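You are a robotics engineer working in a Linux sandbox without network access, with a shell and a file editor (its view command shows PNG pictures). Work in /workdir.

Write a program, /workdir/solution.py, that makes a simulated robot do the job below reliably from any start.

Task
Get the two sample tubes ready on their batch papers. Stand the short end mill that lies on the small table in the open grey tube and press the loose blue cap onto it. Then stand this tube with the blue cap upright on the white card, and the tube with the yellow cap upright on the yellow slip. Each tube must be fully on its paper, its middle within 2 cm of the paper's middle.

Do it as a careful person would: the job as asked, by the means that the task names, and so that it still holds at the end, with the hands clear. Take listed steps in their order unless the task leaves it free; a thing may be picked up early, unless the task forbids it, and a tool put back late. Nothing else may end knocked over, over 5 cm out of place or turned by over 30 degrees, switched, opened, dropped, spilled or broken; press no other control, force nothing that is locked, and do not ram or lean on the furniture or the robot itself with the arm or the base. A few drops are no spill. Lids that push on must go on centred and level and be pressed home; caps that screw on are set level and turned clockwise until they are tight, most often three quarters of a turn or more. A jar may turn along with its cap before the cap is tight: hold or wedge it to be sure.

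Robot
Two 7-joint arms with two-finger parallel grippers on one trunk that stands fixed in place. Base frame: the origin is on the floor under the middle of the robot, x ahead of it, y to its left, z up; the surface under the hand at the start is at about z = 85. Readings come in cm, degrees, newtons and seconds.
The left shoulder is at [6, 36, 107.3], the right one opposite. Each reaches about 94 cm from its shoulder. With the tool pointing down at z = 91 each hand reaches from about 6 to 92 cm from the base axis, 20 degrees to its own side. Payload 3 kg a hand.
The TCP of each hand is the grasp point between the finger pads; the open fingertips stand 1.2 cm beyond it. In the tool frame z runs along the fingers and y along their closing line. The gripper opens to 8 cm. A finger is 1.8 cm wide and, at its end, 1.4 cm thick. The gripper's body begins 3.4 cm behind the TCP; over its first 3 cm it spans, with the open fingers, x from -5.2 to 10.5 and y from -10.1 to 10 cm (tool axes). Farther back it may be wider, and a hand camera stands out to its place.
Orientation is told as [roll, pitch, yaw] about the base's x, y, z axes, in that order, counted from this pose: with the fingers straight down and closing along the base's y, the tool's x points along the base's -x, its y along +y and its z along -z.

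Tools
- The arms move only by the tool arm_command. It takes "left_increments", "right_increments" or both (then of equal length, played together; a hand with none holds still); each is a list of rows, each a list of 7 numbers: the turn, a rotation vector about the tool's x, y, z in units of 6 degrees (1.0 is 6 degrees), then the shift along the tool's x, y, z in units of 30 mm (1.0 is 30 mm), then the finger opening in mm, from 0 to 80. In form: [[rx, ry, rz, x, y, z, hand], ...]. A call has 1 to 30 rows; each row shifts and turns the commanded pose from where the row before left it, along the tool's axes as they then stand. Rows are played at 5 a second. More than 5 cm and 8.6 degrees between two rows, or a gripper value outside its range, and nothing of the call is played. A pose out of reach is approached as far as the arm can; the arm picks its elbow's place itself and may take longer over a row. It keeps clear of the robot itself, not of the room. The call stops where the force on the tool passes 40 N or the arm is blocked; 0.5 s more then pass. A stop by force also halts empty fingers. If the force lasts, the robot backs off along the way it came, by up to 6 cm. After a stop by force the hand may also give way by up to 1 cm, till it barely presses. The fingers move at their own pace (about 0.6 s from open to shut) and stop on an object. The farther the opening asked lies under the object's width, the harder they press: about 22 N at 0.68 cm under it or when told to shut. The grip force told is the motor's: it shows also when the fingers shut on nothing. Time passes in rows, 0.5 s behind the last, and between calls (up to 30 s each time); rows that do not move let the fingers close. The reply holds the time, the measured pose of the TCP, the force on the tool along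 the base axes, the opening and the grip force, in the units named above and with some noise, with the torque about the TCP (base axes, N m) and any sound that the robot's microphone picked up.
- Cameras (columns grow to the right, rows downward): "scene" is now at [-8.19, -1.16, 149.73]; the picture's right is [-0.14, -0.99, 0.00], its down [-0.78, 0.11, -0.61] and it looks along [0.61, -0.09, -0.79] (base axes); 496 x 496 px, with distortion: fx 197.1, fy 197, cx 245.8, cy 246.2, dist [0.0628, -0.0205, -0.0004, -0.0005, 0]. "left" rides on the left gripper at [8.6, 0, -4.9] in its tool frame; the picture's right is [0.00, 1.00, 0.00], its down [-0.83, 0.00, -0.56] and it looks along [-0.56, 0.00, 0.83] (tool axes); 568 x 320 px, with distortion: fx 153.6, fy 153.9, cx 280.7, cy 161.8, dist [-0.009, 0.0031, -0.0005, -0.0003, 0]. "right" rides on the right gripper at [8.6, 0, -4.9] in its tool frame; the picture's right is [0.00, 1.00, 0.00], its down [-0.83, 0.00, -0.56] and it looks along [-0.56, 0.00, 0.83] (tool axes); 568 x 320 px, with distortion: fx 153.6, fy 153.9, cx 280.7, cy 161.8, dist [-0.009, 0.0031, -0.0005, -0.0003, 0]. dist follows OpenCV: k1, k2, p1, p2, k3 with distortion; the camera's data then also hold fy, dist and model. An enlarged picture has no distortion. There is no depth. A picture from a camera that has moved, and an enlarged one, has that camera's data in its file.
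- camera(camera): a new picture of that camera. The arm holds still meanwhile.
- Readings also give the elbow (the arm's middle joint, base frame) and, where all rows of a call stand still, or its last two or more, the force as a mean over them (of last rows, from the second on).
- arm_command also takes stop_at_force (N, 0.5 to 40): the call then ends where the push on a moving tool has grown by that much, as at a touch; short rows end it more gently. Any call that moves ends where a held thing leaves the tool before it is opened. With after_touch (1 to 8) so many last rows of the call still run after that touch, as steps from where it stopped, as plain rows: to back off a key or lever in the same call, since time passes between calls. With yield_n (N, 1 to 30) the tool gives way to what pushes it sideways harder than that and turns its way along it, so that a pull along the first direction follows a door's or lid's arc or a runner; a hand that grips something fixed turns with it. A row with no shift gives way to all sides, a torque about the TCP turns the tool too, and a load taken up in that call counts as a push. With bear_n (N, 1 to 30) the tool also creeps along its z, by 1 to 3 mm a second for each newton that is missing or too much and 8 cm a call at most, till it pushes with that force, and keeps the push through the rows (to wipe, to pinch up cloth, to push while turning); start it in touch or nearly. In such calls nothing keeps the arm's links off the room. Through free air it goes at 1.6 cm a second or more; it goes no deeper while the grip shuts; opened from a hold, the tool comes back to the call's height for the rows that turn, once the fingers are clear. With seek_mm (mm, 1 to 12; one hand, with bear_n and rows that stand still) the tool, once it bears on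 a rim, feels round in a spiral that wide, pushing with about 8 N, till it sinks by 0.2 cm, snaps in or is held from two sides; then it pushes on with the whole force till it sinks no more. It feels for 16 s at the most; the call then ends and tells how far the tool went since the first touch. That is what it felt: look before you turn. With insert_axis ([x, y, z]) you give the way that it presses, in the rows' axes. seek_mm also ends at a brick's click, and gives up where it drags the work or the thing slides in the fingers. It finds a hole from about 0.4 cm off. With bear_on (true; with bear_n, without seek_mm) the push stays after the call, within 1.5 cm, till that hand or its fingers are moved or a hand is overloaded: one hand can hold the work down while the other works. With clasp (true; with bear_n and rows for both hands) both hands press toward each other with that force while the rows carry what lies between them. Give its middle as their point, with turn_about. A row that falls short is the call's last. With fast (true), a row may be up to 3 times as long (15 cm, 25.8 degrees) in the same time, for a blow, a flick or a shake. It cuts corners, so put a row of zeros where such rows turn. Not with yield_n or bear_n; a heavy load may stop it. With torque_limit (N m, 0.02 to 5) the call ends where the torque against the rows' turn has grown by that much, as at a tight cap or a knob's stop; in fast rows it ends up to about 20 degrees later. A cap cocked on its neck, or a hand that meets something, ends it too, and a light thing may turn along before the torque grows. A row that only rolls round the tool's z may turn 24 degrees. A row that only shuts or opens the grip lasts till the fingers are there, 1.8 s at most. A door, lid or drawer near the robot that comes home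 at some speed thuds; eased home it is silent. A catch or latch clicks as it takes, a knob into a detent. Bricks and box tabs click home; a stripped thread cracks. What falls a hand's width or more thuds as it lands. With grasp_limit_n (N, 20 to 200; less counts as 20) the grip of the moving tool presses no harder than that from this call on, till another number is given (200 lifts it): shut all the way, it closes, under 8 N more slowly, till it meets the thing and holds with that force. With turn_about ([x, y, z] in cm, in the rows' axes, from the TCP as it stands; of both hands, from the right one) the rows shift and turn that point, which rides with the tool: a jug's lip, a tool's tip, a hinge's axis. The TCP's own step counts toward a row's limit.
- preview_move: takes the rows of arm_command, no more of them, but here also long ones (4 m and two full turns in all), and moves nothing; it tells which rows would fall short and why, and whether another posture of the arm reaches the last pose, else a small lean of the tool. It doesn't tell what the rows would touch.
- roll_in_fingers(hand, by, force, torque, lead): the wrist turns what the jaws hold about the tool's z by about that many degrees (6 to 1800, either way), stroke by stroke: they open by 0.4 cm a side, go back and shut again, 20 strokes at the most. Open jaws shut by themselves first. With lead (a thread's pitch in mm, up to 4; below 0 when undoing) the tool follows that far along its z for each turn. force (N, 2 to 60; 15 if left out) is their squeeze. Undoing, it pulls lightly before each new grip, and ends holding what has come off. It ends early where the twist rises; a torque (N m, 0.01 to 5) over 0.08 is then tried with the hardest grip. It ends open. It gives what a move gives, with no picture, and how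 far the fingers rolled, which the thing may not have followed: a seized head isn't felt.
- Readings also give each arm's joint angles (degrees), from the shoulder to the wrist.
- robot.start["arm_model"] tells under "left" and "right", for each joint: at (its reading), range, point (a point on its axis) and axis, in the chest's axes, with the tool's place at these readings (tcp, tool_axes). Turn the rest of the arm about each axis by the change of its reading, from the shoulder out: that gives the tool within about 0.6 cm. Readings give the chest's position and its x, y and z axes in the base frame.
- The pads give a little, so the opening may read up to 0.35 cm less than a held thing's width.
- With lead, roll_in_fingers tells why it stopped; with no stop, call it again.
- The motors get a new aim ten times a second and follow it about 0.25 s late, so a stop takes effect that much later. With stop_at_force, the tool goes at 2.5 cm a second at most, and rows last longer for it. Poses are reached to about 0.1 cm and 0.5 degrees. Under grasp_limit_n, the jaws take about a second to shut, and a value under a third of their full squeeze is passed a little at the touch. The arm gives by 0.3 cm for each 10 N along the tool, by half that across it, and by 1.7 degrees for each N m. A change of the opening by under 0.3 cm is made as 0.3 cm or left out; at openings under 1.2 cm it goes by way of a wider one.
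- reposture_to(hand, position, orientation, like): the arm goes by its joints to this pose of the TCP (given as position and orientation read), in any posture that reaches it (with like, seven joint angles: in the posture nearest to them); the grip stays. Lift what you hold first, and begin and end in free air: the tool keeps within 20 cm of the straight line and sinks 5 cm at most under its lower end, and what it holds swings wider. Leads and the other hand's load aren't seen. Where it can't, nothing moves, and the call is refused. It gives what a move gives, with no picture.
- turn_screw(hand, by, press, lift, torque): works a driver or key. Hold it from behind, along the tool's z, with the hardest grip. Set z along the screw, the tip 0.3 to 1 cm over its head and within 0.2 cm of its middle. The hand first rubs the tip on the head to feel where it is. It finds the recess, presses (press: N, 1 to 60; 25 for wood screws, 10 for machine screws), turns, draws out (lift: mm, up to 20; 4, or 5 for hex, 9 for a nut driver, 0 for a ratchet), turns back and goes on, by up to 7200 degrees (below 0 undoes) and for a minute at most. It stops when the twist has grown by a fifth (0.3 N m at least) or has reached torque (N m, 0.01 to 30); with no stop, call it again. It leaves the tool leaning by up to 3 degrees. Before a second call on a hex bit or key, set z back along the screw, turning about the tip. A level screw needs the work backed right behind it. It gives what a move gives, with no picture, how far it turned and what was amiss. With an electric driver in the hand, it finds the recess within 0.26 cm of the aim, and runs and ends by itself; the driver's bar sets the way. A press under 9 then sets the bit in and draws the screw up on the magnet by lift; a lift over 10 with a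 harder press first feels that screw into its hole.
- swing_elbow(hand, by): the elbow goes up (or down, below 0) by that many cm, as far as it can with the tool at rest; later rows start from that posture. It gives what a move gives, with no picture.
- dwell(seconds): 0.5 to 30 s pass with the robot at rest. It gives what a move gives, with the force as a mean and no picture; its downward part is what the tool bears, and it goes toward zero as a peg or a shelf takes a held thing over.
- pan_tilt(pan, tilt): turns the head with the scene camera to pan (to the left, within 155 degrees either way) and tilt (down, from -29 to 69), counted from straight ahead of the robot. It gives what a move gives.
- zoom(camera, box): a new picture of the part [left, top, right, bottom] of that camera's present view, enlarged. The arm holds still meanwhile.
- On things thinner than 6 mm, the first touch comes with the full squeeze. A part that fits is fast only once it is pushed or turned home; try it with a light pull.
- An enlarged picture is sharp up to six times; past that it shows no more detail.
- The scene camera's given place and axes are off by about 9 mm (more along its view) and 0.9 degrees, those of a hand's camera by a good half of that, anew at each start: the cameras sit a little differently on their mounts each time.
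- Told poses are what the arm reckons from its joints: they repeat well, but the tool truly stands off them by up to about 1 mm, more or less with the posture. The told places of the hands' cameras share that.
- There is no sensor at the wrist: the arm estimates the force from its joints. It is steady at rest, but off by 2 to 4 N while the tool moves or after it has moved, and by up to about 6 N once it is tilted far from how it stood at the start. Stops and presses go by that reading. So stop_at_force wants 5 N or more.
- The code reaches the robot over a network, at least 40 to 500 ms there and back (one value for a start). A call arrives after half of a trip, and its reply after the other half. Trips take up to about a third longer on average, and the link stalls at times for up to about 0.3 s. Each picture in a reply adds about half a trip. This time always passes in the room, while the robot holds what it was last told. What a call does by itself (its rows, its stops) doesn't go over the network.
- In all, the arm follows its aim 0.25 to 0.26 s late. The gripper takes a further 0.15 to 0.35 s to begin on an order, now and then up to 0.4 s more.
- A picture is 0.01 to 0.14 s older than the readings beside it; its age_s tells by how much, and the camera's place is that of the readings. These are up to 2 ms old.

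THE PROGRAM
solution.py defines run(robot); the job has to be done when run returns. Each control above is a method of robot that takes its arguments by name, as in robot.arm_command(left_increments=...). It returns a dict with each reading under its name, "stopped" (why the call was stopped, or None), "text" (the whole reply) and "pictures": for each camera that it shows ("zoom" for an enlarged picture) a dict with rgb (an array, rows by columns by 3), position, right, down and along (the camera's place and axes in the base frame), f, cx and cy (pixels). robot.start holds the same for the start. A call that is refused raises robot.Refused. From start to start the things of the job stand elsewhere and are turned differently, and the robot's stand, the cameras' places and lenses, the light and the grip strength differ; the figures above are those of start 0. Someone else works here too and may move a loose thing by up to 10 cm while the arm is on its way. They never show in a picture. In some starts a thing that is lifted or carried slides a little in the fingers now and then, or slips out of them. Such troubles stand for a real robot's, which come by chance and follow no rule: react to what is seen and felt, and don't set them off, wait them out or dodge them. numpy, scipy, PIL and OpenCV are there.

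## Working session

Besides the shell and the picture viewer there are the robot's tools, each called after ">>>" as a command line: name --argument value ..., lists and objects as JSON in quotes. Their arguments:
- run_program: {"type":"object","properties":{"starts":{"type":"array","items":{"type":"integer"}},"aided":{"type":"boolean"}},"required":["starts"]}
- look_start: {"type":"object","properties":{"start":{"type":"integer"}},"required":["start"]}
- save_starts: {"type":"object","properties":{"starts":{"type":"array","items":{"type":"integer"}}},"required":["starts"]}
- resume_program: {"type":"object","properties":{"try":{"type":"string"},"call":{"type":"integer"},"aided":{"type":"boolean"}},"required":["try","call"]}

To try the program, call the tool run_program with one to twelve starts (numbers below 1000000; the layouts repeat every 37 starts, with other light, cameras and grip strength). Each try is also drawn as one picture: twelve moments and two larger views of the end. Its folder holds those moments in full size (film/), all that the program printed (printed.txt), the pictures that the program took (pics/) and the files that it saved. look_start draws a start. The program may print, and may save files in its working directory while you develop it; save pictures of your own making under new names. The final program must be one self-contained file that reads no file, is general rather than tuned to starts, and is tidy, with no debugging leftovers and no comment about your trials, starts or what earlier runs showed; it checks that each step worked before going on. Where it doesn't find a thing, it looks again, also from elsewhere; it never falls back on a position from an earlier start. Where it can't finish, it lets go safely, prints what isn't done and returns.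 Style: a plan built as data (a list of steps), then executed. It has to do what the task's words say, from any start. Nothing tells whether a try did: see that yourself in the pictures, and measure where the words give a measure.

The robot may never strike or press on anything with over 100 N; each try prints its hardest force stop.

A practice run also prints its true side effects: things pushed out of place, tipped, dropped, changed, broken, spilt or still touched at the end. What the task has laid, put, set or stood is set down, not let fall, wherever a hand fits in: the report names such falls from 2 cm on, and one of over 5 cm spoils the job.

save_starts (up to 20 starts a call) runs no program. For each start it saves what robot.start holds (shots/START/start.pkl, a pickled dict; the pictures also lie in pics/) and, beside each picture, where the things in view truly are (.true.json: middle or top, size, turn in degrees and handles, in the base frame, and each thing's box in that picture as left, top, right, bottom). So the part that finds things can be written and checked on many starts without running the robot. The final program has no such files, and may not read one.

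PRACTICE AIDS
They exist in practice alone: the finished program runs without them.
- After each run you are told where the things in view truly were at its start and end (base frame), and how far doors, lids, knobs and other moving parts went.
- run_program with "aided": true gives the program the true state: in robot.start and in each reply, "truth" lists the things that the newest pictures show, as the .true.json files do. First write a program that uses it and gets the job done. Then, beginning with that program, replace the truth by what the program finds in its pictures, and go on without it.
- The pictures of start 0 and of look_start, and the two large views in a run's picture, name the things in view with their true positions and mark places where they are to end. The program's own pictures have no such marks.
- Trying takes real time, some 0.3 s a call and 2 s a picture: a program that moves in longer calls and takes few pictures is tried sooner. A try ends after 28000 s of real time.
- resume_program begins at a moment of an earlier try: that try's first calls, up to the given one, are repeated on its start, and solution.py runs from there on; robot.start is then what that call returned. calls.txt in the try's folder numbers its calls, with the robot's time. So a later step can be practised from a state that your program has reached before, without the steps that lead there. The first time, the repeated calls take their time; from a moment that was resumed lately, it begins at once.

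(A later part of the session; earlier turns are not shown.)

```bash
cd /workdir && ls runs | tail -30; cat runs/016_start16/printed.txt | head -20; grep -n "PRINT" runs/016_start16/log.txt; cat dev/sq; cat dev/hooks.py | head -80
```

```text
012_start0
012_start10
012_start11
012_start12
012_start13
012_start14
012_start15
012_start17
012_start18
012_start19
012_start2
012_start8
013_start0
013_start10
013_start13
013_start19
013_start2
013_start8
014_start0
015_start0
016_start11
016_start16
016_start18
016_start3
016_start37
016_start45
016_start5
016_start6
016_start7
016_start9
setback: the tube did not meet the table
all steps done
61:[ 55   62.9] PRINT setback: the tube did not meet the table
297:[289  375.2] PRINT all steps done
#!/bin/bash
sed 's/  */ /g; s/; the commanded pose.*["'"'"']\]/]/; s/the force on the tool changed by as much as was asked/touch/; s/\[ /[/g; s/ \]/]/g; s/stopped in row/row/; s/ (\(left\|right\) hand)//' | cut -c1-${1:-210}


# ================= development hooks
import pickle as _pickle, sys as _sys, traceback as _tb, time as _time
np.set_printoptions(precision=2, suppress=True, linewidth=220)
_LOG = open('log.txt', 'w')
_DATA = []
_STATE = {'truth': {}, 'n': 0, 't': 0}
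def _log(*a):
    print(f"[{_STATE['n']:3d} {_STATE['t']:6.1f}]", *a, file=_LOG, flush=True)
def _note_truth(reply):
    items = reply.get('truth') or []
    T = _STATE['truth']
    caps = [t for t in items if t['name'] == 'tube cap']
    tubes = [t for t in items if t['name'] == 'short tool tube']
    for t in items:
        k = {'short sample mill': 'mill', 'batch card': 'card', 'spent batch slip': 'slip', 'rubber stamp': 'stamp', 'ink pad': 'pad', 'sample cup': 'cup', 'tube': 'floor'}.get(t['name'])
        if k: T[k] = t
    if 'cap' not in T and len(caps) == 2 and len(tubes) == 2:
        caps.sort(key=lambda t: t['centre'][2]); T['cap'], T['ycap'] = caps
        tubes.sort(key=lambda t: apart(t['centre'], T['ycap']['centre'])); T['yellow'], T['tube'] = tubes
    elif 'cap' in T:
        for t in tubes:
            k = 'tube' if any(i['name'] == 'tube' for i in items) and np.linalg.norm(np.subtract(t['centre'], T['floor']['top'])) < 4.5 else 'yellow'
            if k == 'yellow' and not any(i['name'] == 'tube' for i in items) and len(tubes) == 1 and apart(t['centre'], T['tube']['centre']) < apart(t['centre'], T['yellow']['centre']): k = 'tube'
            T[k] = t
        for t in caps:
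            T['ycap' if np.linalg.norm(np.subtract(t['centre'], T['yellow']['centre'])) < 4.6 else 'cap'] = t
def _true(name):
    t = _STATE['truth'].get(name)
    return None if t is None else (np.array(t['centre']), t.get('yaw'), t.get('tilt'))
_SEEN = {}
def _moved():
    out = []
    for k in ('mill', 'tube', 'cap', 'yellow', 'card', 'slip', 'stamp', 'cup', 'pad'):
        t = _true(k)
        if t is None: continue
        if k in _SEEN and (np.linalg.norm(t[0] - _SEEN[k][0]) > 0.12 or t[2] != _SEEN[k][2]):
            out.append(f'{k}{t[0]}t{t[2]}'); _SEEN[k] = t
        _SEEN.setdefault(k, t)
    return ' '.join(out)
class _Spy:
    def __init__(self, robot):
        self._r = robot; self.start = dict(robot.start); self.Refused = robot.Refused
        if 'left' not in (self.start.get('pictures') or {}):
            self.start['pictures'] = {h: robot.camera(camera=h)['pictures'][h] for h in SIDE}
    def __getattr__(self, name):
        def call(**kw):
            reply = getattr(self._r, name)(**kw)
            _STATE['n'] += 1; _STATE['t'] = reply.get('t', _STATE['t']); _note_truth(reply)
            if name == 'arm_command':
                _STATE['last'] = {k: v for k, v in reply.items() if k not in ('pictures', 'truth', 'text')}
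                extra = [l[:130] for l in reply['text'].split('\n') if not l.startswith(('left_', 'right_', 't:', 'chest', 'head')) and 'joints allow' not in l]
                for h in SIDE:
                    if h + '_increments' in kw:
                        _log('  ', _where(), h[0], np.array(reply[h + '_position']), np.round(reply[h + '_orientation']), 'F', reply[h + '_contact_force'], 'w', reply[h + '_width'], reply[h + '_grip_force'], 'e%.0f' % reply[h + '_elbow'][1], extra or '', _moved())
            if name == 'swing_elbow': _log('SWING', kw['hand'], reply[kw['hand'] + '_elbow'], reply[kw['hand'] + '_position'], reply['stopped'] or '')
            if name == 'preview_move' and 'short' in reply['text']: _log('PREVIEW', reply['text'][:200])
            if name == 'zoom':
                p = dict(reply['pictures']['zoom']); p['rgb'] = cv2.imencode('.png', p['rgb'])[1]
                _DATA.append(dict(n=_STATE['n'], name=_where(), camera=kw['camera'], pic=p, truth={k: _true(k) for k in _STATE['truth'] if k != 'floor'},
                                  state=_STATE['last']))
            return reply
        return call
def _where():
    f = _sys._getframe(); out = []
    while f:
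        if isinstance(f.f_locals.get('self'), Job) and f.f_code.co_name not in ('view', '<listcomp>', '<genexpr>', 'bring', 'wrapper'):
            out.append(f.f_code.co_name + (':' + f.f_locals['name'] if isinstance(f.f_locals.get('name'), str) and not out else ''))
        f = f.f_back
    return '/'.join(reversed(out))
_run = run
def run(robot):
    _note_truth(robot.start)
    try:
        _run(_Spy(robot))
    except Exception:
        _log(_tb.format_exc()); _print(_tb.format_exc()[-300:])
    finally:
        _pickle.dump(_DATA, open('data.pkl', 'wb'))
```

```bash
cd /workdir && sed -n 25,75p runs/016_start16/log.txt | dev/sq 230
```

```text
[23 22.8] survey/calibrate l [41.51 23.51 103.16] [-0. -0. 2.] F [0.5, 1.0, -2.4] w 8.02 0.1 e34 
[23 22.8] survey/calibrate r [43.2 -20.77 103.15] [0. -0. -2.] F [0.1, 2.1, -1.7] w 8.02 0.1 e-34 
[24 24.5] survey/calibrate l [41.5 23.5 105.01] [0. -0. 30.] F [-1.0, 0.5, -0.7] w 8.02 0.1 e32 
[24 24.5] survey/calibrate r [43.24 -20.73 105.01] [0. 0. -30.] F [-0.3, 1.7, -0.9] w 8.02 0.0 e-33 
[25 25.3] survey/calibrate l [41.5 23.49 105.01] [0. -0. 30.] F [-1.1, 0.4, -0.8] w 8.02 0.1 e32 
[25 25.3] survey/calibrate r [43.22 -20.75 104.97] [0. 0. -30.] F [-0.5, 1.5, -0.7] w 8.02 0.0 e-33 
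[27 25.3] MOUNTS True [0.64 -0.4 0.37 -0.29 0.66 -0.02] [0.42 0.15 0.26 -0.1 -0.04 -0.58] [-0.61 -0.38 0.16 -0.13 -0.2 -0.]
[28 28.5] survey/table_views l [44.9 24.36 107.69] [-0. 0. 3.] F [-0.6, -0.6, -0.8] w 8.02 0.1 e34 
[28 28.5] survey/table_views r [46.29 -22.47 107.67] [-0. -0. -3.] F [0.7, 0.9, 0.2] w 8.02 0.0 e-34 
[29 30.2] survey/table_views l [49.31 25.53 111.02] [-0. -0. -30.] F [-2.0, 0.6, -1.2] w 8.02 0.1 e35 
[29 30.2] survey/table_views r [50.1 -24.61 111.06] [-0. 0. 30.] F [-1.0, 2.0, -0.8] w 8.02 0.1 e-35 
[30 31.8] survey/table_views l [53.53 26.6 114.42] [-0. -0. -63.] F [-2.2, -0.3, -2.1] w 8.02 0.1 e35 
[30 31.8] survey/table_views r [53.93 -26.74 114.37] [0. 0. 64.] F [-0.2, 1.9, -1.8] w 8.02 0.1 e-35 
[31 33.4] survey/table_views l [57.02 27.5 117.03] [-0. -0. -90.] F [-1.2, 0.7, -1.5] w 8.02 0.1 e35 
[31 33.4] survey/table_views r [56.99 -28.48 117.07] [-0. -0. 90.] F [-0.6, 1.6, -1.3] w 8.02 0.0 e-35 
[32 34.2] survey/table_views l [57.02 27.5 117.04] [-0. -0. -90.] F [-1.3, 0.6, -1.3] w 8.02 0.1 e35 
[32 34.2] survey/table_views r [56.99 -28.48 117.08] [-0. -0. 90.] F [-0.6, 1.6, -1.3] w 8.02 0.0 e-35 
[36 34.2] SURVEY None table[59.8 0. 0.]0.56 card[42. 24. 89.8]0.84 slip[43.9 -20.1 90.]0.95 pad[77.2 22. 180.]0.85 stamp[60. 27.2 0.]0.63 cup[80. -0.2 0.]0.61 yellow[67. -10.3 0.]0.58 tube[55.9 -14.1 0.]0.57 cap[56. 14. 0.]0.71 mi
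[37 39.6] fill/carry/choose l [51.74 29.82 117.95] [0. 0. -62.] F [0.6, 0.1, -0.7] w 8.02 0.1 e36 
[38 41.2] fill/carry/choose l [45.22 32.67 119.11] [0. -0. -28.] F [0.4, 0.1, 0.2] w 8.02 0.1 e34 
[39 42.8] fill/carry/choose l [40.01 34.94 119.98] [0. -0. 0.] F [0.6, 0.4, -0.8] w 8.02 0.0 e32 
[40 43.6] fill/carry/choose l [39.99 34.96 119.96] [0. -0. -0.] F [0.5, 0.3, -0.7] w 8.02 0.0 e32 
[42 45.4] fill/carry/take:tube r [56.37 -20.25 106.66] [0. 0. 64.] F [0.2, 0.6, -0.4] w 8.02 0.0 e-34 
[43 47.0] fill/carry/take:tube r [55.81 -14.08 98.88] [-0. 0. 45.] F [0.8, -1.0, -0.1] w 8.02 0.1 e-32 
[44 47.0] FIT examine:tube sup 0.69 moved [-0.05 0.04 0. 0. 0.] err [-0.05 -0.06 0.] tilt 0
[45 48.3] fill/carry/take:tube r [55.8 -14.08 98.87] [-0. 0. 45.] F [0.8, -1.0, -0.1] w 5.02 0.1 e-32 
[46 51.5] fill/carry/take:tube r [55.9 -14.1 93.38] [0. 0. 45.] F [0.7, 0.9, 0.8] w 5.02 0.0 e-31 
[47 51.5] FIT examine:tube sup 0.59 moved [-0.01 -0.03 0. 0. 0.] err [-0.06 -0.1 0.] tilt 0
[48 53.1] fill/carry/take:tube r [55.86 -14.09 92.36] [0. 0. 45.] F [0.7, 1.5, 1.4] w 5.02 0.0 e-31 
[49 54.5] fill/carry/take:tube r [55.87 -14.09 92.38] [0. -0. 45.] F [0.1, 1.4, 1.6] w 2.74 42.2 e-31 tube[56. -14.1 89.7]t0
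[50 56.1] fill/carry/take:tube r [55.78 -14.1 94.82] [0. -0. 45.] F [1.7, 2.8, 0.0] w 2.74 42.2 e-32 tube[55.9 -14.1 92.1]t0
[51 56.1] FIT hold:tube sup 0.79 moved [0.3 0.33 -1.23 0. -2.32] err [0.17 0.32 -1.16] tilt 0 seen -3
[52 58.4] fill/carry:tube r [62.86 -18.23 96.08] [0. 2. 45.] F [-1.2, 2.0, 0.6] w 2.74 42.2 e-32 tube[62.9 -18.3 93.4]t3
[53 58.4] FIT hold:tube sup 0.64 moved [-0.2 -0.32 0.2 0. 0.93] err [-0.08 -0.06 -1.01] tilt 3 seen 1
[54 60.2] fill/carry:tube r [63.05 -17.9 94.37] [0. 2. 45.] F [0.9, 1.9, 0.4] w 2.74 41.8 e-32 tube[63.1 -17.9 91.7]t2
[55 62.9] fill/carry:tube r [63.02 -17.86 92.45] [-0. 1. 45.] F [1.5, 1.5, 0.0] w 2.74 42.2 e-31 tube[63.1 -17.9 89.8]t2
[55 62.9] PRINT setback: the tube did not meet the table
[56 65.3] stand_back/put_back r [55.78 -14.04 95.96] [0. 2. 45.] F [-0.2, 1.4, -0.1] w 2.74 42.2 e-32 tube[55.8 -14. 93.3]t2
[57 68.0] stand_back/put_back r [55.81 -14. 93.21] [0. 1. 45.] F [-1.0, 0.9, 1.3] w 2.74 42.3 e-31 tube[55.9 -14. 90.5]t1
[58 69.2] stand_back/put_back/let_go r [55.82 -14.01 93.34] [0. 1. 45.] F [-1.1, 0.7, 0.8] w 3.23 0.0 e-31 tube[55.8 -14.1 89.7]t0
[59 70.4] stand_back/put_back/let_go r [55.82 -14.01 93.06] [0. 1. 45.] F [-0.4, 1.3, 0.9] w 3.23 0.1 e-31 
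[60 71.8] stand_back/put_back/let_go r [55.82 -14.01 93.06] [0. 1. 45.] F [-0.5, 1.3, 1.0] w 5.02 0.2 e-31 
[61 73.2] stand_back/withdraw r [55.84 -13.99 98.87] [-0. 2. 45.] F [0.7, 2.7, -1.0] w 5.02 0.1 e-32 
[62 74.9] survey/table_views l [43.07 30.16 118.67] [-0. 0. -27.] F [-0.9, 0.9, 0.4] w 8.02 0.0 e34 
[62 74.9] survey/table_views r [49.96 -20.69 110.97] [0. 0. 55.] F [0.7, 1.5, -0.8] w 8.02 0.0 e-35 
[63 76.5] survey/table_views l [46.92 24.01 117.03] [0. 0. -60.] F [-1.6, 0.7, -0.7] w 8.02 0.0 e35 
[63 76.5] survey/table_views r [47. -24.03 116.98] [0. 0. 60.] F [1.2, 0.9, -0.2] w 8.02 0.0 e-36 
[64 77.5] survey/table_views l [46.91 24.04 117.01] [0. 0. -60.] F [-1.5, 0.6, -0.7] w 8.02 0.0 e35 
[64 77.5] survey/table_views r [47. -24.03 116.99] [0. 0. 60.] F [1.4, 1.0, -0.3] w 8.02 0.1 e-36 
[68 77.5] SURVEY None table[59.8 0. 0.]0.58 card[42. 24. 89.8]0.85 slip[44. -20.1 90.]0.96 pad[77.2 22. 180.]0.73 stamp[60. 27. 0.]0.61 cup[78.2 -0.5 0.]0.39!! yellow[67.1 -10.3 0.]0.54 tube[55.8 -14.2 0.]0.59 cap[56. 14. 0.]0.89 
[69 82.5] fill/carry/choose l [43.96 28.92 118.38] [-0. -0. -33.] F [0.2, -1.4, -1.2] w 8.02 0.0 e35 
```

```bash
cd /workdir && grep -n "PRINT" runs/016_start45/log.txt runs/016_start37/log.txt | cut -c1-150; awk '/put_cap_on/{f=1} f' runs/016_start45/log.txt | grep -v "choose" | head -48 | dev/sq 200
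```

```text
runs/016_start45/log.txt:101:[ 95  108.8] PRINT setback: the fingers did not close on the mill
runs/016_start45/log.txt:376:[366  450.8] PRINT all steps done
runs/016_start37/log.txt:95:[ 89  100.6] PRINT setback: the fingers did not close on the mill
runs/016_start37/log.txt:317:[307  377.7] PRINT all steps done
[204 247.1] close_tube/put_cap_on/take/examine_from_two_sides:cap r [50.79 -25.68 113.72] [0. 0. 63.] F [-0.1, -1.8, 1.5] w 7.99 0.0 e-38 
[205 248.7] close_tube/put_cap_on/take/examine_from_two_sides:cap r [51.73 -22.48 109.61] [0. 0. 28.] F [1.0, -2.1, 1.5] w 7.99 0.1 e-36 
[206 250.3] close_tube/put_cap_on/take/examine_from_two_sides:cap r [52.71 -19.23 105.51] [0. -0. -6.] F [1.3, -1.5, -0.2] w 7.99 0.0 e-35 
[207 251.9] close_tube/put_cap_on/take/examine_from_two_sides:cap r [53.62 -15.97 101.53] [-0. 0. -40.] F [-0.4, -2.6, 0.7] w 7.99 0.0 e-33 
[208 253.5] close_tube/put_cap_on/take/examine_from_two_sides:cap r [54.13 -13.96 98.98] [0. -0. -60.] F [1.4, -2.1, 0.7] w 7.99 0.1 e-32 
[209 253.5] FIT examine:cap sup 1.00 moved [-0.09 0.01 0. 0. 0.] err [0. 0.03 0.] tilt 0
[210 255.2] close_tube/put_cap_on/take/examine_from_two_sides:cap r [54.08 -13.96 98.95] [0. 0. 12.] F [-0.1, -1.6, -1.3] w 7.99 0.0 e-32 
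[211 256.4] close_tube/put_cap_on/take/examine_from_two_sides:cap r [54.08 -13.97 98.95] [0. 0. 30.] F [-2.2, -0.3, 1.3] w 7.99 0.1 e-32 
[212 256.4] FIT examine:cap sup 0.99 moved [-0.02 0.02 0. 0. 0.] err [-0.02 0.05 0.] tilt 0
[212 256.4] TWO cap err [0.01 0.04 0.] tilt 0
[213 257.6] close_tube/put_cap_on/take:cap r [54.04 -13.98 98.97] [0. 0. 30.] F [-2.1, -0.2, 1.2] w 5.0 0.1 e-32 
[214 263.2] close_tube/put_cap_on/take:cap r [54.02 -13.93 87.42] [0. 0. 30.] F [1.0, 0.0, 3.7] w 5.0 0.0 e-30 
[215 264.2] close_tube/put_cap_on/take/just_over_table r [53.99 -13.94 86.78] [0. 0. 30.] F [0.0, 0.4, 2.3] w 5.0 0.1 e-30 
[216 266.2] close_tube/put_cap_on/take/just_over_table r [54.04 -14.04 86.22] [0. 0. 30.] F [-0.9, 0.3, 2.3] w 5.0 0.1 e-30 ["row 7: touch] 
[217 267.2] close_tube/put_cap_on/take:cap r [53.9 -13.96 86.22] [0. -0. 30.] F [-0.6, -0.7, 0.9] w 5.0 0.1 e-30 
[218 268.6] close_tube/put_cap_on/take:cap r [53.91 -13.95 86.21] [0. -0. 30.] F [-0.3, -0.4, 0.6] w 3.18 27.5 e-30 
[219 270.2] close_tube/put_cap_on/take:cap r [53.97 -13.92 88.78] [0. -0. 30.] F [1.8, -0.1, -3.2] w 3.18 27.6 e-31 cap[54. -13.9 88.3]t1
[220 273.0] close_tube/put_cap_on r [59.95 -6.14 99.05] [0. 0. 60.] F [-0.9, -0.9, 1.4] w 3.18 28.1 e-29 cap[60. -6.1 98.6]t1
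[221 274.6] close_tube/put_cap_on/examine_from_two_sides:tube r [59.98 -6.09 99.06] [0. 0. -12.] F [0.8, -2.7, 0.7] w 3.18 27.7 e-28 
[222 275.8] close_tube/put_cap_on/examine_from_two_sides:tube r [59.98 -6.12 99.05] [-0. 0. -30.] F [1.1, -1.5, 0.5] w 3.18 27.8 e-28 
[223 275.8] FIT examine:tube sup 0.79 moved [0.01 0.06 0. 0. 0.] err [-0.02 0.05 0.] tilt 0
[224 277.5] close_tube/put_cap_on/examine_from_two_sides:tube r [59.94 -6.1 99.12] [0. -0. 41.] F [0.0, -0.8, -0.8] w 3.18 28.0 e-29 
[225 278.7] close_tube/put_cap_on/examine_from_two_sides:tube r [59.92 -6.07 99.12] [0. -0. 60.] F [-1.6, 1.4, 0.5] w 3.18 28.1 e-29 
[226 278.7] FIT examine:tube sup 0.86 moved [0. -0.01 0. 0. 0.] err [-0.01 0.04 0.] tilt 0
[226 278.7] TWO tube err [-0.04 0.03 0.] tilt 0
[227 278.7] FIT hold:cap sup 0.84 moved [-0.07 -0.24 0.27 0. 5.12] err [-0.13 -0.27 0.22] tilt 1 seen 5
[228 280.8] close_tube/put_cap_on/find_seat r [60.01 -5.87 96.35] [-0. -5. 60.] F [-0.4, -2.2, 0.0] w 3.18 28.0 e-30 cap[60.1 -5.8 95.9]t5
[229 281.8] close_tube/put_cap_on/find_seat r [60. -5.88 95.93] [-0. -5. 60.] F [-0.5, -1.1, 0.9] w 3.18 28.6 e-29 cap[60.1 -5.8 95.4]t5
[230 283.5] close_tube/put_cap_on/find_seat r [60. -5.87 95.7] [-0. -5. 60.] F [0.0, -2.1, 2.9] w 3.18 27.8 e-30 ["row 5: touch] cap[60.1 -5.8 95.2]t5
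[231 284.5] close_tube/put_cap_on/find_seat r [60.11 -5.77 95.9] [-0. -5. 60.] F [-0.3, -2.2, 1.2] w 3.18 28.3 e-30 cap[60.2 -5.7 95.4]t5
[232 286.3] close_tube/put_cap_on/find_seat r [60.13 -5.83 95.69] [-0. -5. 60.] F [0.4, -0.6, 1.6] w 3.18 28.1 e-30 ["row 6: touch] cap[60.2 -5.8 95.2]t4
[233 287.2] close_tube/put_cap_on/find_seat r [59.91 -5.93 95.91] [0. -5. 60.] F [0.7, -0.5, -1.5] w 3.18 28.0 e-30 cap[60. -5.9 95.4]t4
[234 288.9] close_tube/put_cap_on/find_seat r [60. -5.96 95.69] [0. -5. 60.] F [-0.2, -1.7, 1.0] w 3.18 28.0 e-29 ["row 5: touch] cap[60.1 -5.9 95.2]t4
[235 289.9] close_tube/put_cap_on/find_seat r [59.93 -5.81 95.89] [0. -5. 60.] F [-0.4, -1.1, 0.0] w 3.18 28.3 e-30 cap[60. -5.8 95.4]t4
[236 291.5] close_tube/put_cap_on/find_seat r [59.98 -5.81 95.69] [0. -5. 60.] F [-0.5, -0.1, 2.0] w 3.18 28.1 e-30 ["row 5: touch] cap[60. -5.8 95.2]t4
[237 292.5] close_tube/put_cap_on/find_seat r [60.08 -5.83 95.89] [-0. -6. 60.] F [-0.2, 0.5, -0.6] w 3.18 28.0 e-30 cap[60.1 -5.8 95.4]t5
[238 294.1] close_tube/put_cap_on/find_seat r [60.17 -5.84 95.71] [-0. -5. 60.] F [-0.6, -1.7, -0.6] w 3.18 28.0 e-29 ["row 5: touch] cap[60.2 -5.8 95.2]t4
[239 295.1] close_tube/put_cap_on/find_seat r [59.92 -5.87 95.9] [0. -5. 60.] F [1.6, -2.2, -1.2] w 3.18 27.9 e-30 cap[60. -5.8 95.4]t4
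[240 296.4] close_tube/put_cap_on/find_seat r [59.91 -5.92 95.68] [0. -5. 60.] F [1.0, -0.8, -0.1] w 3.18 28.2 e-29 ["row 4: touch] cap[60. -5.9 95.2]t4
[241 297.4] close_tube/put_cap_on/find_seat r [60.09 -5.91 95.91] [0. -5. 60.] F [0.4, 0.0, -2.0] w 3.18 27.8 e-30 cap[60.2 -5.9 95.4]t4
[242 299.0] close_tube/put_cap_on/find_seat r [60.07 -6.02 95.7] [-0. -5. 60.] F [0.0, 0.3, 0.9] w 3.18 28.3 e-30 ["row 5: touch] cap[60.1 -6. 95.2]t4
[243 300.0] close_tube/put_cap_on/find_seat r [59.99 -5.7 95.88] [0. -5. 60.] F [0.4, -0.9, -0.1] w 3.18 27.7 e-29 cap[60. -5.7 95.4]t4
[244 301.8] close_tube/put_cap_on/find_seat r [60.01 -5.71 95.67] [0. -5. 60.] F [0.7, -1.2, 0.6] w 3.18 27.7 e-29 ["row 6: touch] cap[60.1 -5.7 95.2]t3
[245 302.8] close_tube/put_cap_on/find_seat r [60.13 -5.79 95.91] [-0. -6. 60.] F [-0.4, -0.5, -0.9] w 3.18 28.0 e-29 cap[60.2 -5.7 95.4]t4
[246 304.5] close_tube/put_cap_on/find_seat r [60.2 -5.77 95.68] [-0. -6. 60.] F [-0.7, 0.2, 0.8] w 3.18 28.2 e-30 ["row 6: touch] cap[60.3 -5.7 95.2]t4
[247 305.5] close_tube/put_cap_on/find_seat r [59.84 -5.97 95.89] [0. -5. 60.] F [0.7, 0.6, 0.7] w 3.18 27.8 e-30 cap[59.9 -5.9 95.4]t3
[248 307.3] close_tube/put_cap_on/find_seat r [59.86 -5.97 95.67] [0. -5. 60.] F [-0.8, -1.0, 2.4] w 3.18 27.9 e-30 ["row 6: touch] cap[59.9 -5.9 95.2]t3
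[249 308.3] close_tube/put_cap_on/find_seat r [60.02 -5.97 95.86] [0. -5. 60.] F [-1.1, -1.8, 0.0] w 3.18 28.2 e-30 cap[60.1 -5.9 95.4]t3
```

```bash
cd /workdir && grep -h "FIT hold:cap" runs/01[1-6]_start*/log.txt | dev/sq 150; for s in 3 9 37; do echo == $s; grep -E "TWO|hold:cap|find_seat|press" runs/016_start$s/log.txt | dev/sq 170 | sed 's/close_tube.put_cap_on.//' | awk 'NR<=3 || /touch/ || /press/' | head -16; done
```

```text
[252 412.9] FIT hold:cap sup 0.85 moved [-0.11 -0.17 0.08 0. 4.2] err [-0.1 -0.13 0.07] tilt 180 seen 4
[338 562.1] FIT hold:cap sup 0.89 moved [-0.08 -0.14 0.09 0. 3.9] err [-0.12 -0.16 0.11] tilt 180 seen 4
[422 710.4] FIT hold:cap sup 0.94 moved [-0.06 0.05 -0.93 0. 2.97] err [-0.06 0.09 -0.] tilt 180 seen 3
[510 872.8] FIT hold:cap sup 0.88 moved [-0.05 -0.06 -0.02 0. 3.92] err [-0.1 -0.11 0.1] tilt 179 seen 4
[116 168.4] FIT hold:cap sup 0.86 moved [0.02 0.02 -0.16 0. 1.95] err [0.08 0.1 -0.01] tilt 0 seen 2
[152 221.8] FIT hold:capped sup 1.00 moved [0.02 0.02 -0.11 0. 0.89] err [0.12 0.08 -0.1] tilt 0 seen 1
[155 225.5] FIT hold:capped sup 0.90 moved [0.01 0.03 0.01 0. -0.11] err [0.13 0.15 -0.04] tilt 1 seen -0
[176 329.2] FIT hold:cap sup 0.86 moved [0.08 0.02 -0.01 0. 1.88] err [0.06 0.03 -0.12] tilt 0 seen 2
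[214 402.9] FIT hold:capped sup 0.91 moved [0.05 -0.01 -0.15 0. 0.64] err [0.04 -0.04 -0.09] tilt 0 seen 1
[218 409.1] FIT hold:capped sup 0.83 moved [-0.02 0.05 0.08 0. -0.09] err [0.01 0.01 -0.1] tilt 1 seen -0
[116 189.6] FIT hold:cap sup 0.86 moved [-0.05 0.02 -0.08 0. 0.12] err [-0.06 -0.01 -0.03] tilt 1 seen 0
[145 234.4] FIT hold:capped sup 0.90 moved [-0.01 0.03 -0.12 0. 0.8] err [-0.11 -0.02 -0.01] tilt 0 seen 1
[149 239.6] FIT hold:capped sup 0.81 moved [0.01 0.02 0.06 0. -0.12] err [-0.09 -0.04 0.] tilt 0 seen -0
[174 243.1] FIT hold:cap sup 0.82 moved [0.05 0.04 -0.42 0. 0.27] err [0.1 0.01 -0.04] tilt 0 seen 0
[205 289.1] FIT hold:capped sup 0.97 moved [0.06 0.04 -0.04 0. 0.21] err [0.09 -0.06 -0.01] tilt 0 seen 0
[209 294.2] FIT hold:capped sup 0.92 moved [-0.01 0. -0.05 0. -0.05] err [0.05 -0.1 0.] tilt 1 seen -0
[144 201.2] FIT hold:cap sup 0.85 moved [0.05 -0.01 -0.04 0. 1.07] err [0.02 0.07 0.02] tilt 0 seen 1
[176 245.3] FIT hold:capped sup 1.00 moved [0.01 -0.13 -0.04 0. 0.67] err [-0.01 0.01 -0.01] tilt 0 seen 1
[180 249.8] FIT hold:capped sup 0.89 moved [-0.01 -0.02 0.06 0. -0.16] err [0.07 0.04 0.02] tilt 1 seen 0
[55 432.1] FIT hold:cap sup 0.75 moved [-0.03 -0.13 0. 0. 4.08] err [-0.02 -0.18 0.01] tilt 180 seen -176
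[57 434.8] FIT hold:cap sup 0.80 moved [-0.01 0.21 -0.12 0. -1.96] err [-0.09 0.02 -0.12] tilt 176 seen -182
[357 964.9] FIT hold:cap sup 0.82 moved [-0.11 -0.15 0.07 0. 4.38] err [-0.12 -0.24 -0.01] tilt 180 seen -176
[359 967.6] FIT hold:cap sup 0.84 moved [0.01 -0.05 0.05 0. 0.35] err [-0.15 -0.2 0.01] tilt 176 seen -180
[748 1640.7] FIT hold:cap sup 0.87 moved [0.06 -0.02 -0.22 0. 2.85] err [0.12 -0.19 -0.06] tilt 2 seen 3
[824 1756.5] FIT hold:capped sup 1.00 moved [-0.01 0.08 -0.13 0. 0.43] err [-0.05 -0.03 -0.12] tilt 0 seen 0
[828 1761.7] FIT hold:capped sup 0.91 moved [-0.01 -0. -0. 0. -0.05] err [-0.08 -0.03 -0.09] tilt 1 seen -0
[146 180.3] FIT hold:cap sup 0.91 moved [-0.03 -0.21 0.05 0. 2.26] err [0. -0.01 0.03] tilt 1 seen 2
[187 232.6] FIT hold:capped sup 0.91 moved [0.07 0.03 0.03 0. 0.31] err [-0.02 0.06 0.02] tilt 0 seen 0
[191 237.3] FIT hold:capped sup 0.79 moved [0.03 -0.02 0.02 0. -0.11] err [0.02 0.07 0.01] tilt 0 seen -0
[169 223.7] FIT hold:cap sup 0.93 moved [0.02 -0.03 0.04 0. 0.63] err [-0.03 -0.06 -0.08] tilt 0 seen 1
[202 268.2] FIT hold:capped sup 0.75 moved [0.04 -0.04 -0.05 0. -0.11] err [-0.02 -0.08 -0.04] tilt 0 seen -0
[205 273.6] FIT hold:capped sup 0.85 moved [-0.01 0.01 0.02 0. 0.1] err [-0.08 -0.06 0.01] tilt 0 seen 0
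[236 312.4] FIT hold:capped sup 0.95 moved [0.03 -0.03 -0.09 0. 0.58] err [0.02 0.08 -0.03] tilt 1 seen 0
[239 315.4] FIT hold:capped sup 0.90 moved [0.07 -0. 0.01 0. -0.29] err [0.08 0.1 -0.06] tilt 1 seen -0
[110 156.8] FIT hold:cap sup 0.95 moved [-0.03 0.01 -0.05 0. 1.94] err [-0.02 0.06 0.] tilt 0 seen 2
[145 208.6] FIT hold:capped sup 0.98 moved [0.01 0. -0.03 0. 0.19] err [0.02 0.01 0.03] tilt 0 seen 0
[148 211.7] FIT hold:capped sup 0.85 moved [-0.01 0.07 -0.02 0. -0.11] err [0. 0.04 -0.02] tilt 1 seen -0
[137 190.5] FIT hold:cap sup 0.91 moved [0.04 -0.24 0.02 0. 0.79] err [-0.01 -0.11 0.04] tilt 0 seen 1
[190 272.0] FIT hold:capped sup 1.00 moved [-0.08 0.07 0.12 0. -0.04] err [0.02 -0.12 0.06] tilt 0 seen 0
[194 277.0] FIT hold:capped sup 0.93 moved [-0. -0.04 -0.07 0. -0.11] err [-0.01 -0.14 -0.01] tilt 0 seen 0
[212 259.8] FIT hold:cap sup 0.84 moved [0.12 0.15 -0.21 0. 0.68] err [0.12 0.1 -0.11] tilt 0 seen 1
[252 312.0] FIT hold:capped sup 0.94 moved [0.09 0.04 -0.15 0. 0.54] err [0.04 0.02 -0.06] tilt 0 seen 1
[256 316.6] FIT hold:capped sup 0.86 moved [-0. 0.02 0.02 0. -0.13] err [0.08 -0.05 -0.13] tilt 1 seen -0
[227 278.7] FIT hold:cap sup 0.84 moved [-0.07 -0.24 0.27 0. 5.12] err [-0.13 -0.27 0.22] tilt 1 seen 5
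[311 386.1] FIT hold:capped sup 1.00 moved [-0.02 -0.02 -0.1 0. 0.54] err [0.06 0.1 -0.02] tilt 0 seen 0
[314 389.4] FIT hold:capped sup 0.92 moved [0.02 -0. 0.05 0. -0.02] err [-0. 0.11 0.] tilt 1 seen -0
[110 170.9] FIT hold:cap sup 0.80 moved [0.09 -0.01 -0.07 0. 0.57] err [0.05 0.03 -0.06] tilt 0 seen 1
[147 230.4] FIT hold:capped sup 0.95 moved [0.1 0.03 -0.09 0. 0.4] err [0.09 -0.05 -0.05] tilt 1 seen 0
[151 237.8] FIT hold:capped sup 0.88 moved [0.02 -0. 0.02 0. -0.15] err [0.1 0.07 -0.01] tilt 1 seen -0
[106 142.3] FIT hold:cap sup 0.87 moved [0.03 0.02 -0.01 0. 1.38] err [0. 0.13 -0.05] tilt 0 seen 1
[139 184.1] FIT hold:capped sup 0.88 moved [0.01 -0.02 -0.15 0. 0.42] err [0.05 0.03 -0.03] tilt 0 seen 1
[143 189.3] FIT hold:capped sup 0.85 moved [0.04 0.03 0.01 0. 0.01] err [0.06 0.11 0.01] tilt 1 seen -0
[143 181.4] FIT hold:cap sup 0.82 moved [-0.03 -0.15 0.09 0. 3.07] err [-0.02 -0.13 0.08] tilt 1 seen 3
[179 226.5] FIT hold:capped sup 0.98 moved [0.05 0. 0.07 0. 0.46] err [0.03 -0.1 0.02] tilt 1 seen 1
[183 231.5] FIT hold:capped sup 0.86 moved [0.01 0.01 -0.08 0. -0.13] err [0.02 0. 0.04] tilt 1 seen -0
[138 196.4] FIT hold:cap sup 0.94 moved [-0.05 0.24 0. 0. 1.93] err [0.01 0.16 0.07] tilt 0 seen 2
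[187 271.9] FIT hold:capped sup 0.98 moved [0.01 0.04 -0.06 0. 0.69] err [0.05 0.03 -0.02] tilt 0 seen 0
[191 277.4] FIT hold:capped sup 0.96 moved [0.02 0. 0.11 0. -0.09] err [0.08 0.07 -0.07] tilt 0 seen -0
== 3
[121 162.5] TWO cap err [0.13 -0.05 0.] tilt 0
[136 190.5] TWO tube err [-0.08 -0.06 0.] tilt 0
[137 190.5] FIT hold:cap sup 0.91 moved [0.04 -0.24 0.02 0. 0.79] err [-0.01 -0.11 0.04] tilt 0 seen 1
[140 196.8] find_seat l [60.05 0.04 95.66] [0. 0. -60.] F [0.5, -0.4, 1.6] w 3.15 39.9 e28 ["row 9: touch] cap[60.1 -0.1 95.1]t0
[142 200.4] find_seat l [60.06 -0.06 95.64] [0. 0. -60.] F [1.4, -0.2, 1.2] w 3.15 39.8 e28 ["row 8: touch] cap[60.1 -0.2 95.1]t0
[144 204.0] find_seat l [59.94 0.04 95.68] [-0. 0. -60.] F [0.8, 0.6, 0.4] w 3.15 40.4 e28 ["row 8: touch] cap[60. -0.1 95.1]t0
[146 207.5] find_seat l [60.08 0.03 95.66] [0. 0. -60.] F [-0.5, 0.6, 1.1] w 3.15 40.3 e28 ["row 7: touch] cap[60.1 -0.1 95.1]t0
[148 211.1] find_seat l [59.98 -0.06 95.66] [0. 0. -60.] F [-1.1, 0.4, 1.5] w 3.15 40.3 e28 ["row 8: touch] cap[60. -0.2 95.1]t0
[150 214.7] find_seat l [60.09 0.02 95.66] [0. 0. -60.] F [-1.7, 0.0, 1.1] w 3.15 39.7 e28 ["row 8: touch] cap[60.1 -0.1 95.1]t0
[152 218.4] find_seat l [59.94 0.01 95.67] [0. 0. -60.] F [-0.9, 0.3, 0.7] w 3.15 39.5 e28 ["row 9: touch] cap[60. -0.1 95.1]t0
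[154 222.2] find_seat l [60.15 -0.08 95.65] [0. 0. -60.] F [-0.8, -0.3, -0.4] w 3.15 39.8 e28 ["row 9: touch] cap[60.2 -0.2 95.1]t0
[156 225.7] find_seat l [60.01 -0.16 95.65] [-0. -0. -60.] F [-1.0, 0.3, 0.0] w 3.15 39.8 e28 ["row 8: touch] cap[60.1 -0.3 95.1]t1
[159 231.6] press l [60.04 0.12 94.69] [0. -0. -60.] F [-1.0, 2.3, 6.5] w 3.15 40.5 e28 mill[60. -0.1 89.8]t0 cap[60.1 0. 94.1]t0
[160 232.9] press l [60.07 0.12 94.68] [0. -0. -60.] F [-1.2, 1.9, 9.9] w 3.15 40.8 e28 tube[60.1 0. 89.7]t0
[161 234.0] press l [60.07 0.08 94.67] [0. -0. -60.] F [-1.2, 2.4, 13.4] w 3.15 40.2 e28 
[162 235.3] press l [60.08 0.08 94.66] [0. -0. -60.] F [-1.1, 2.3, 15.0] w 3.15 39.8 e28 
== 9
[122 168.3] TWO cap err [-0.08 -0. 0.] tilt 0
[137 196.4] TWO tube err [0.03 0.09 0.] tilt 0
[138 196.4] FIT hold:cap sup 0.94 moved [-0.05 0.24 0. 0. 1.93] err [0.01 0.16 0.07] tilt 0 seen 2
[141 202.5] find_seat l [60.02 -0.26 95.67] [0. 0. -60.] F [0.2, 0.2, -0.8] w 3.15 35.1 e29 ["row 9: touch] cap[59.9 -0.2 95.]t0
[143 206.2] find_seat l [60.03 -0.26 95.72] [0. -0. -60.] F [0.3, -1.5, -0.2] w 3.15 34.9 e29 ["row 8: touch] cap[60. -0.2 95.1]t0
[145 209.6] find_seat l [59.96 -0.1 95.71] [0. -0. -60.] F [0.4, -1.1, 0.1] w 3.15 34.9 e29 ["row 8: touch] cap[59.9 0. 95.1]t0
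[147 213.1] find_seat l [60.08 -0.17 95.72] [-0. 0. -60.] F [0.4, -1.1, -1.1] w 3.15 34.7 e29 ["row 8: touch] cap[60. -0.1 95.1]t0
[149 216.3] find_seat l [59.96 -0.26 95.71] [-0. 0. -60.] F [0.1, -1.2, -0.5] w 3.15 34.2 e29 ["row 7: touch] cap[59.9 -0.2 95.1]t0
[151 219.4] find_seat l [59.97 -0.1 95.72] [0. -0. -60.] F [-0.2, -0.4, 0.9] w 3.15 35.2 e29 ["row 6: touch] cap[59.9 0. 95.1]t0
[153 222.8] find_seat l [59.97 -0.22 95.72] [-0. 0. -60.] F [0.8, 0.7, -0.5] w 3.15 35.8 e29 ["row 8: touch] cap[59.9 -0.1 95.1]t0
[155 226.0] find_seat l [60.09 -0.27 95.71] [0. -0. -60.] F [1.3, -1.1, 0.2] w 3.15 34.9 e29 ["row 7: touch] cap[60. -0.2 95.1]t0
[158 231.7] press l [59.99 -0.32 94.74] [0. -0. -60.] F [-0.4, 0.7, 4.0] w 3.15 35.4 e29 cap[59.9 -0.2 94.1]t0
[159 233.0] press l [60.02 -0.34 94.73] [0. -0. -60.] F [-0.4, 1.1, 11.7] w 3.15 34.9 e29 cap[60. -0.3 94.1]t0
[160 234.1] press l [60.05 -0.34 94.62] [0. -0. -60.] F [-0.4, 1.9, 14.0] w 3.15 35.1 e29 ['heard: snap'] cap[60. -0.2 94.]t0
[161 235.8] press l [60.01 -0.34 94.63] [0. -0. -60.] F [1.7, 0.7, 2.7] w 3.15 35.4 e29 
== 37
[196 236.0] TWO cap err [0.09 -0.04 0.] tilt 0
[211 259.8] TWO tube err [0.09 -0.07 0.] tilt 0
[212 259.8] FIT hold:cap sup 0.84 moved [0.12 0.15 -0.21 0. 0.68] err [0.12 0.1 -0.11] tilt 0 seen 1
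[215 264.8] find_seat r [45.16 -5.94 95.71] [0. -0. 60.] F [-0.4, -1.1, 1.4] w 3.16 33.2 e-31 ["row 7: touch] cap[45.2 -5.9 95.1]t0
[217 267.8] find_seat r [45.18 -5.89 95.71] [-0. 0. 60.] F [-0.8, -1.1, 0.8] w 3.16 33.3 e-31 ["row 7: touch] cap[45.2 -5.8 95.1]t0
[219 270.8] find_seat r [45.11 -6.05 95.69] [0. -0. 60.] F [-0.2, 0.3, 1.8] w 3.16 32.6 e-31 ["row 7: touch] cap[45.1 -6. 95.1]t0
[222 276.4] press r [45.16 -5.85 94.71] [0. 0. 60.] F [-1.5, -0.9, 6.0] w 3.16 33.1 e-31 mill[45.1 -5.7 89.8]t1 cap[45.1 -5.8 94.1]t0
[223 277.6] press r [45.18 -5.87 94.7] [0. -0. 60.] F [-1.4, 0.2, 10.3] w 3.16 33.2 e-31 mill[45.1 -5.8 89.8]t0
[224 278.5] press r [45.21 -5.82 94.69] [-0. -0. 60.] F [-1.6, -0.9, 13.6] w 3.16 32.4 e-31 mill[45.2 -5.7 89.8]t1 tube[45.2 -5.8 89.7]t0
[225 279.7] press r [45.22 -5.81 94.6] [0. -0. 60.] F [-2.7, -1.1, 16.7] w 3.16 32.9 e-31 ['heard: snap'] tube[45.2 -5.8 89.7]t1 cap[45.2 -5.8 94.]t
[226 281.4] press r [45.08 -5.92 94.63] [0. 0. 60.] F [-0.7, -0.3, -0.6] w 3.16 33.6 e-31 mill[45.1 -5.8 89.8]t1 tube[45.1 -5.9 89.7]t1 cap[45.1 -5.
```

```bash
cd /workdir && sed -n 88,99p runs/016_start37/log.txt | dev/sq 200; echo; sed -n 94,104p runs/016_start45/log.txt | dev/sq 200
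```

```text
[83 88.2] FIT examine:mill sup 0.73 moved [0.19 -0.22 0. -0.8 0.] err [-0.06 0.03 0.] tilt 90
[84 90.1] fill/take:mill l [60.39 7.04 98.93] [0. -0. -180.] F [0.1, -0.2, -0.2] w 2.98 0.1 e26 
[85 95.7] fill/take:mill l [60.46 7.13 87.34] [0. -0. -180.] F [-1.3, -1.9, 0.9] w 2.98 0.1 e23 mill[48.7 9.8 85.5]t90
[86 96.6] fill/take/just_over_table l [60.33 7.04 86.81] [-0. 0. -179.] F [-1.6, -0.2, 0.4] w 2.98 0.1 e23 
[87 98.5] fill/take/just_over_table l [60.4 7.05 86.27] [-0. 0. -179.] F [-0.9, 0.4, 1.0] w 2.94 0.0 e23 ["row 6: touch] 
[88 99.4] fill/take:mill l [60.39 7.05 86.27] [-0. 0. -180.] F [-0.5, 0.4, 1.8] w 2.98 0.1 e23 
[89 100.6] fill/take:mill l [60.4 7.07 86.37] [-0. 0. -180.] F [-0.8, 0.4, 1.7] w 0.0 25.7 e23 
[89 100.6] PRINT setback: the fingers did not close on the mill
[90 102.0] stand_back/put_back/let_go l [60.4 7.07 86.37] [-0. 0. -180.] F [-0.8, 0.3, 1.7] w 3.01 0.0 e23 
[91 104.1] stand_back/withdraw l [60.39 7.15 98.9] [0. 0. -180.] F [-0.6, -3.0, 0.0] w 3.01 0.1 e26 
[92 105.7] survey/table_views l [55.77 10.87 102.89] [-0. 0. -153.] F [-1.8, -2.3, -1.4] w 8.0 0.0 e31 
[92 105.7] survey/table_views r [39.9 -30.14 118.73] [-0. 0. 27.] F [0.5, -0.8, -1.2] w 8.0 0.1 e-41 

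[89 95.8] FIT examine:mill sup 0.76 moved [0.35 -0.2 0. -0.11 0.] err [-0.15 -0.2 0.] tilt 90
[90 97.8] fill/take:mill l [60.32 6.8 98.9] [0. 0. -180.] F [0.6, 2.8, 1.0] w 3.0 0.1 e26 
[91 103.3] fill/take:mill l [60.33 6.75 87.41] [0. -0. -180.] F [-1.0, 3.2, 2.5] w 3.0 0.1 e23 mill[50.3 8.1 85.5]t90
[92 104.3] fill/take/just_over_table l [60.28 6.84 86.86] [0. -0. -180.] F [-1.5, 2.7, 2.6] w 3.0 0.0 e23 
[93 106.4] fill/take/just_over_table l [60.28 6.78 86.22] [0. 0. -180.] F [-1.3, 1.3, 2.9] w 3.0 0.1 e23 ["row 7: touch] 
[94 107.4] fill/take:mill l [60.27 6.86 86.24] [-0. -0. -180.] F [-1.4, 0.9, 2.4] w 3.0 0.0 e23 
[95 108.8] fill/take:mill l [60.27 6.86 86.24] [-0. -0. -180.] F [-1.3, 1.2, 1.9] w 0.0 21.8 e23 
[95 108.8] PRINT setback: the fingers did not close on the mill
[96 110.1] stand_back/put_back/let_go l [60.27 6.85 86.24] [-0. -0. -180.] F [-1.2, 1.1, 2.0] w 3.0 0.0 e23 
[97 112.3] stand_back/withdraw l [60.3 6.82 98.89] [-0. -0. -180.] F [-1.5, 2.7, 0.4] w 3.0 0.1 e26 
[98 114.1] survey/table_views l [55.8 10.53 102.95] [0. -0. -153.] F [0.9, 2.8, 1.8] w 7.99 0.1 e31 
```

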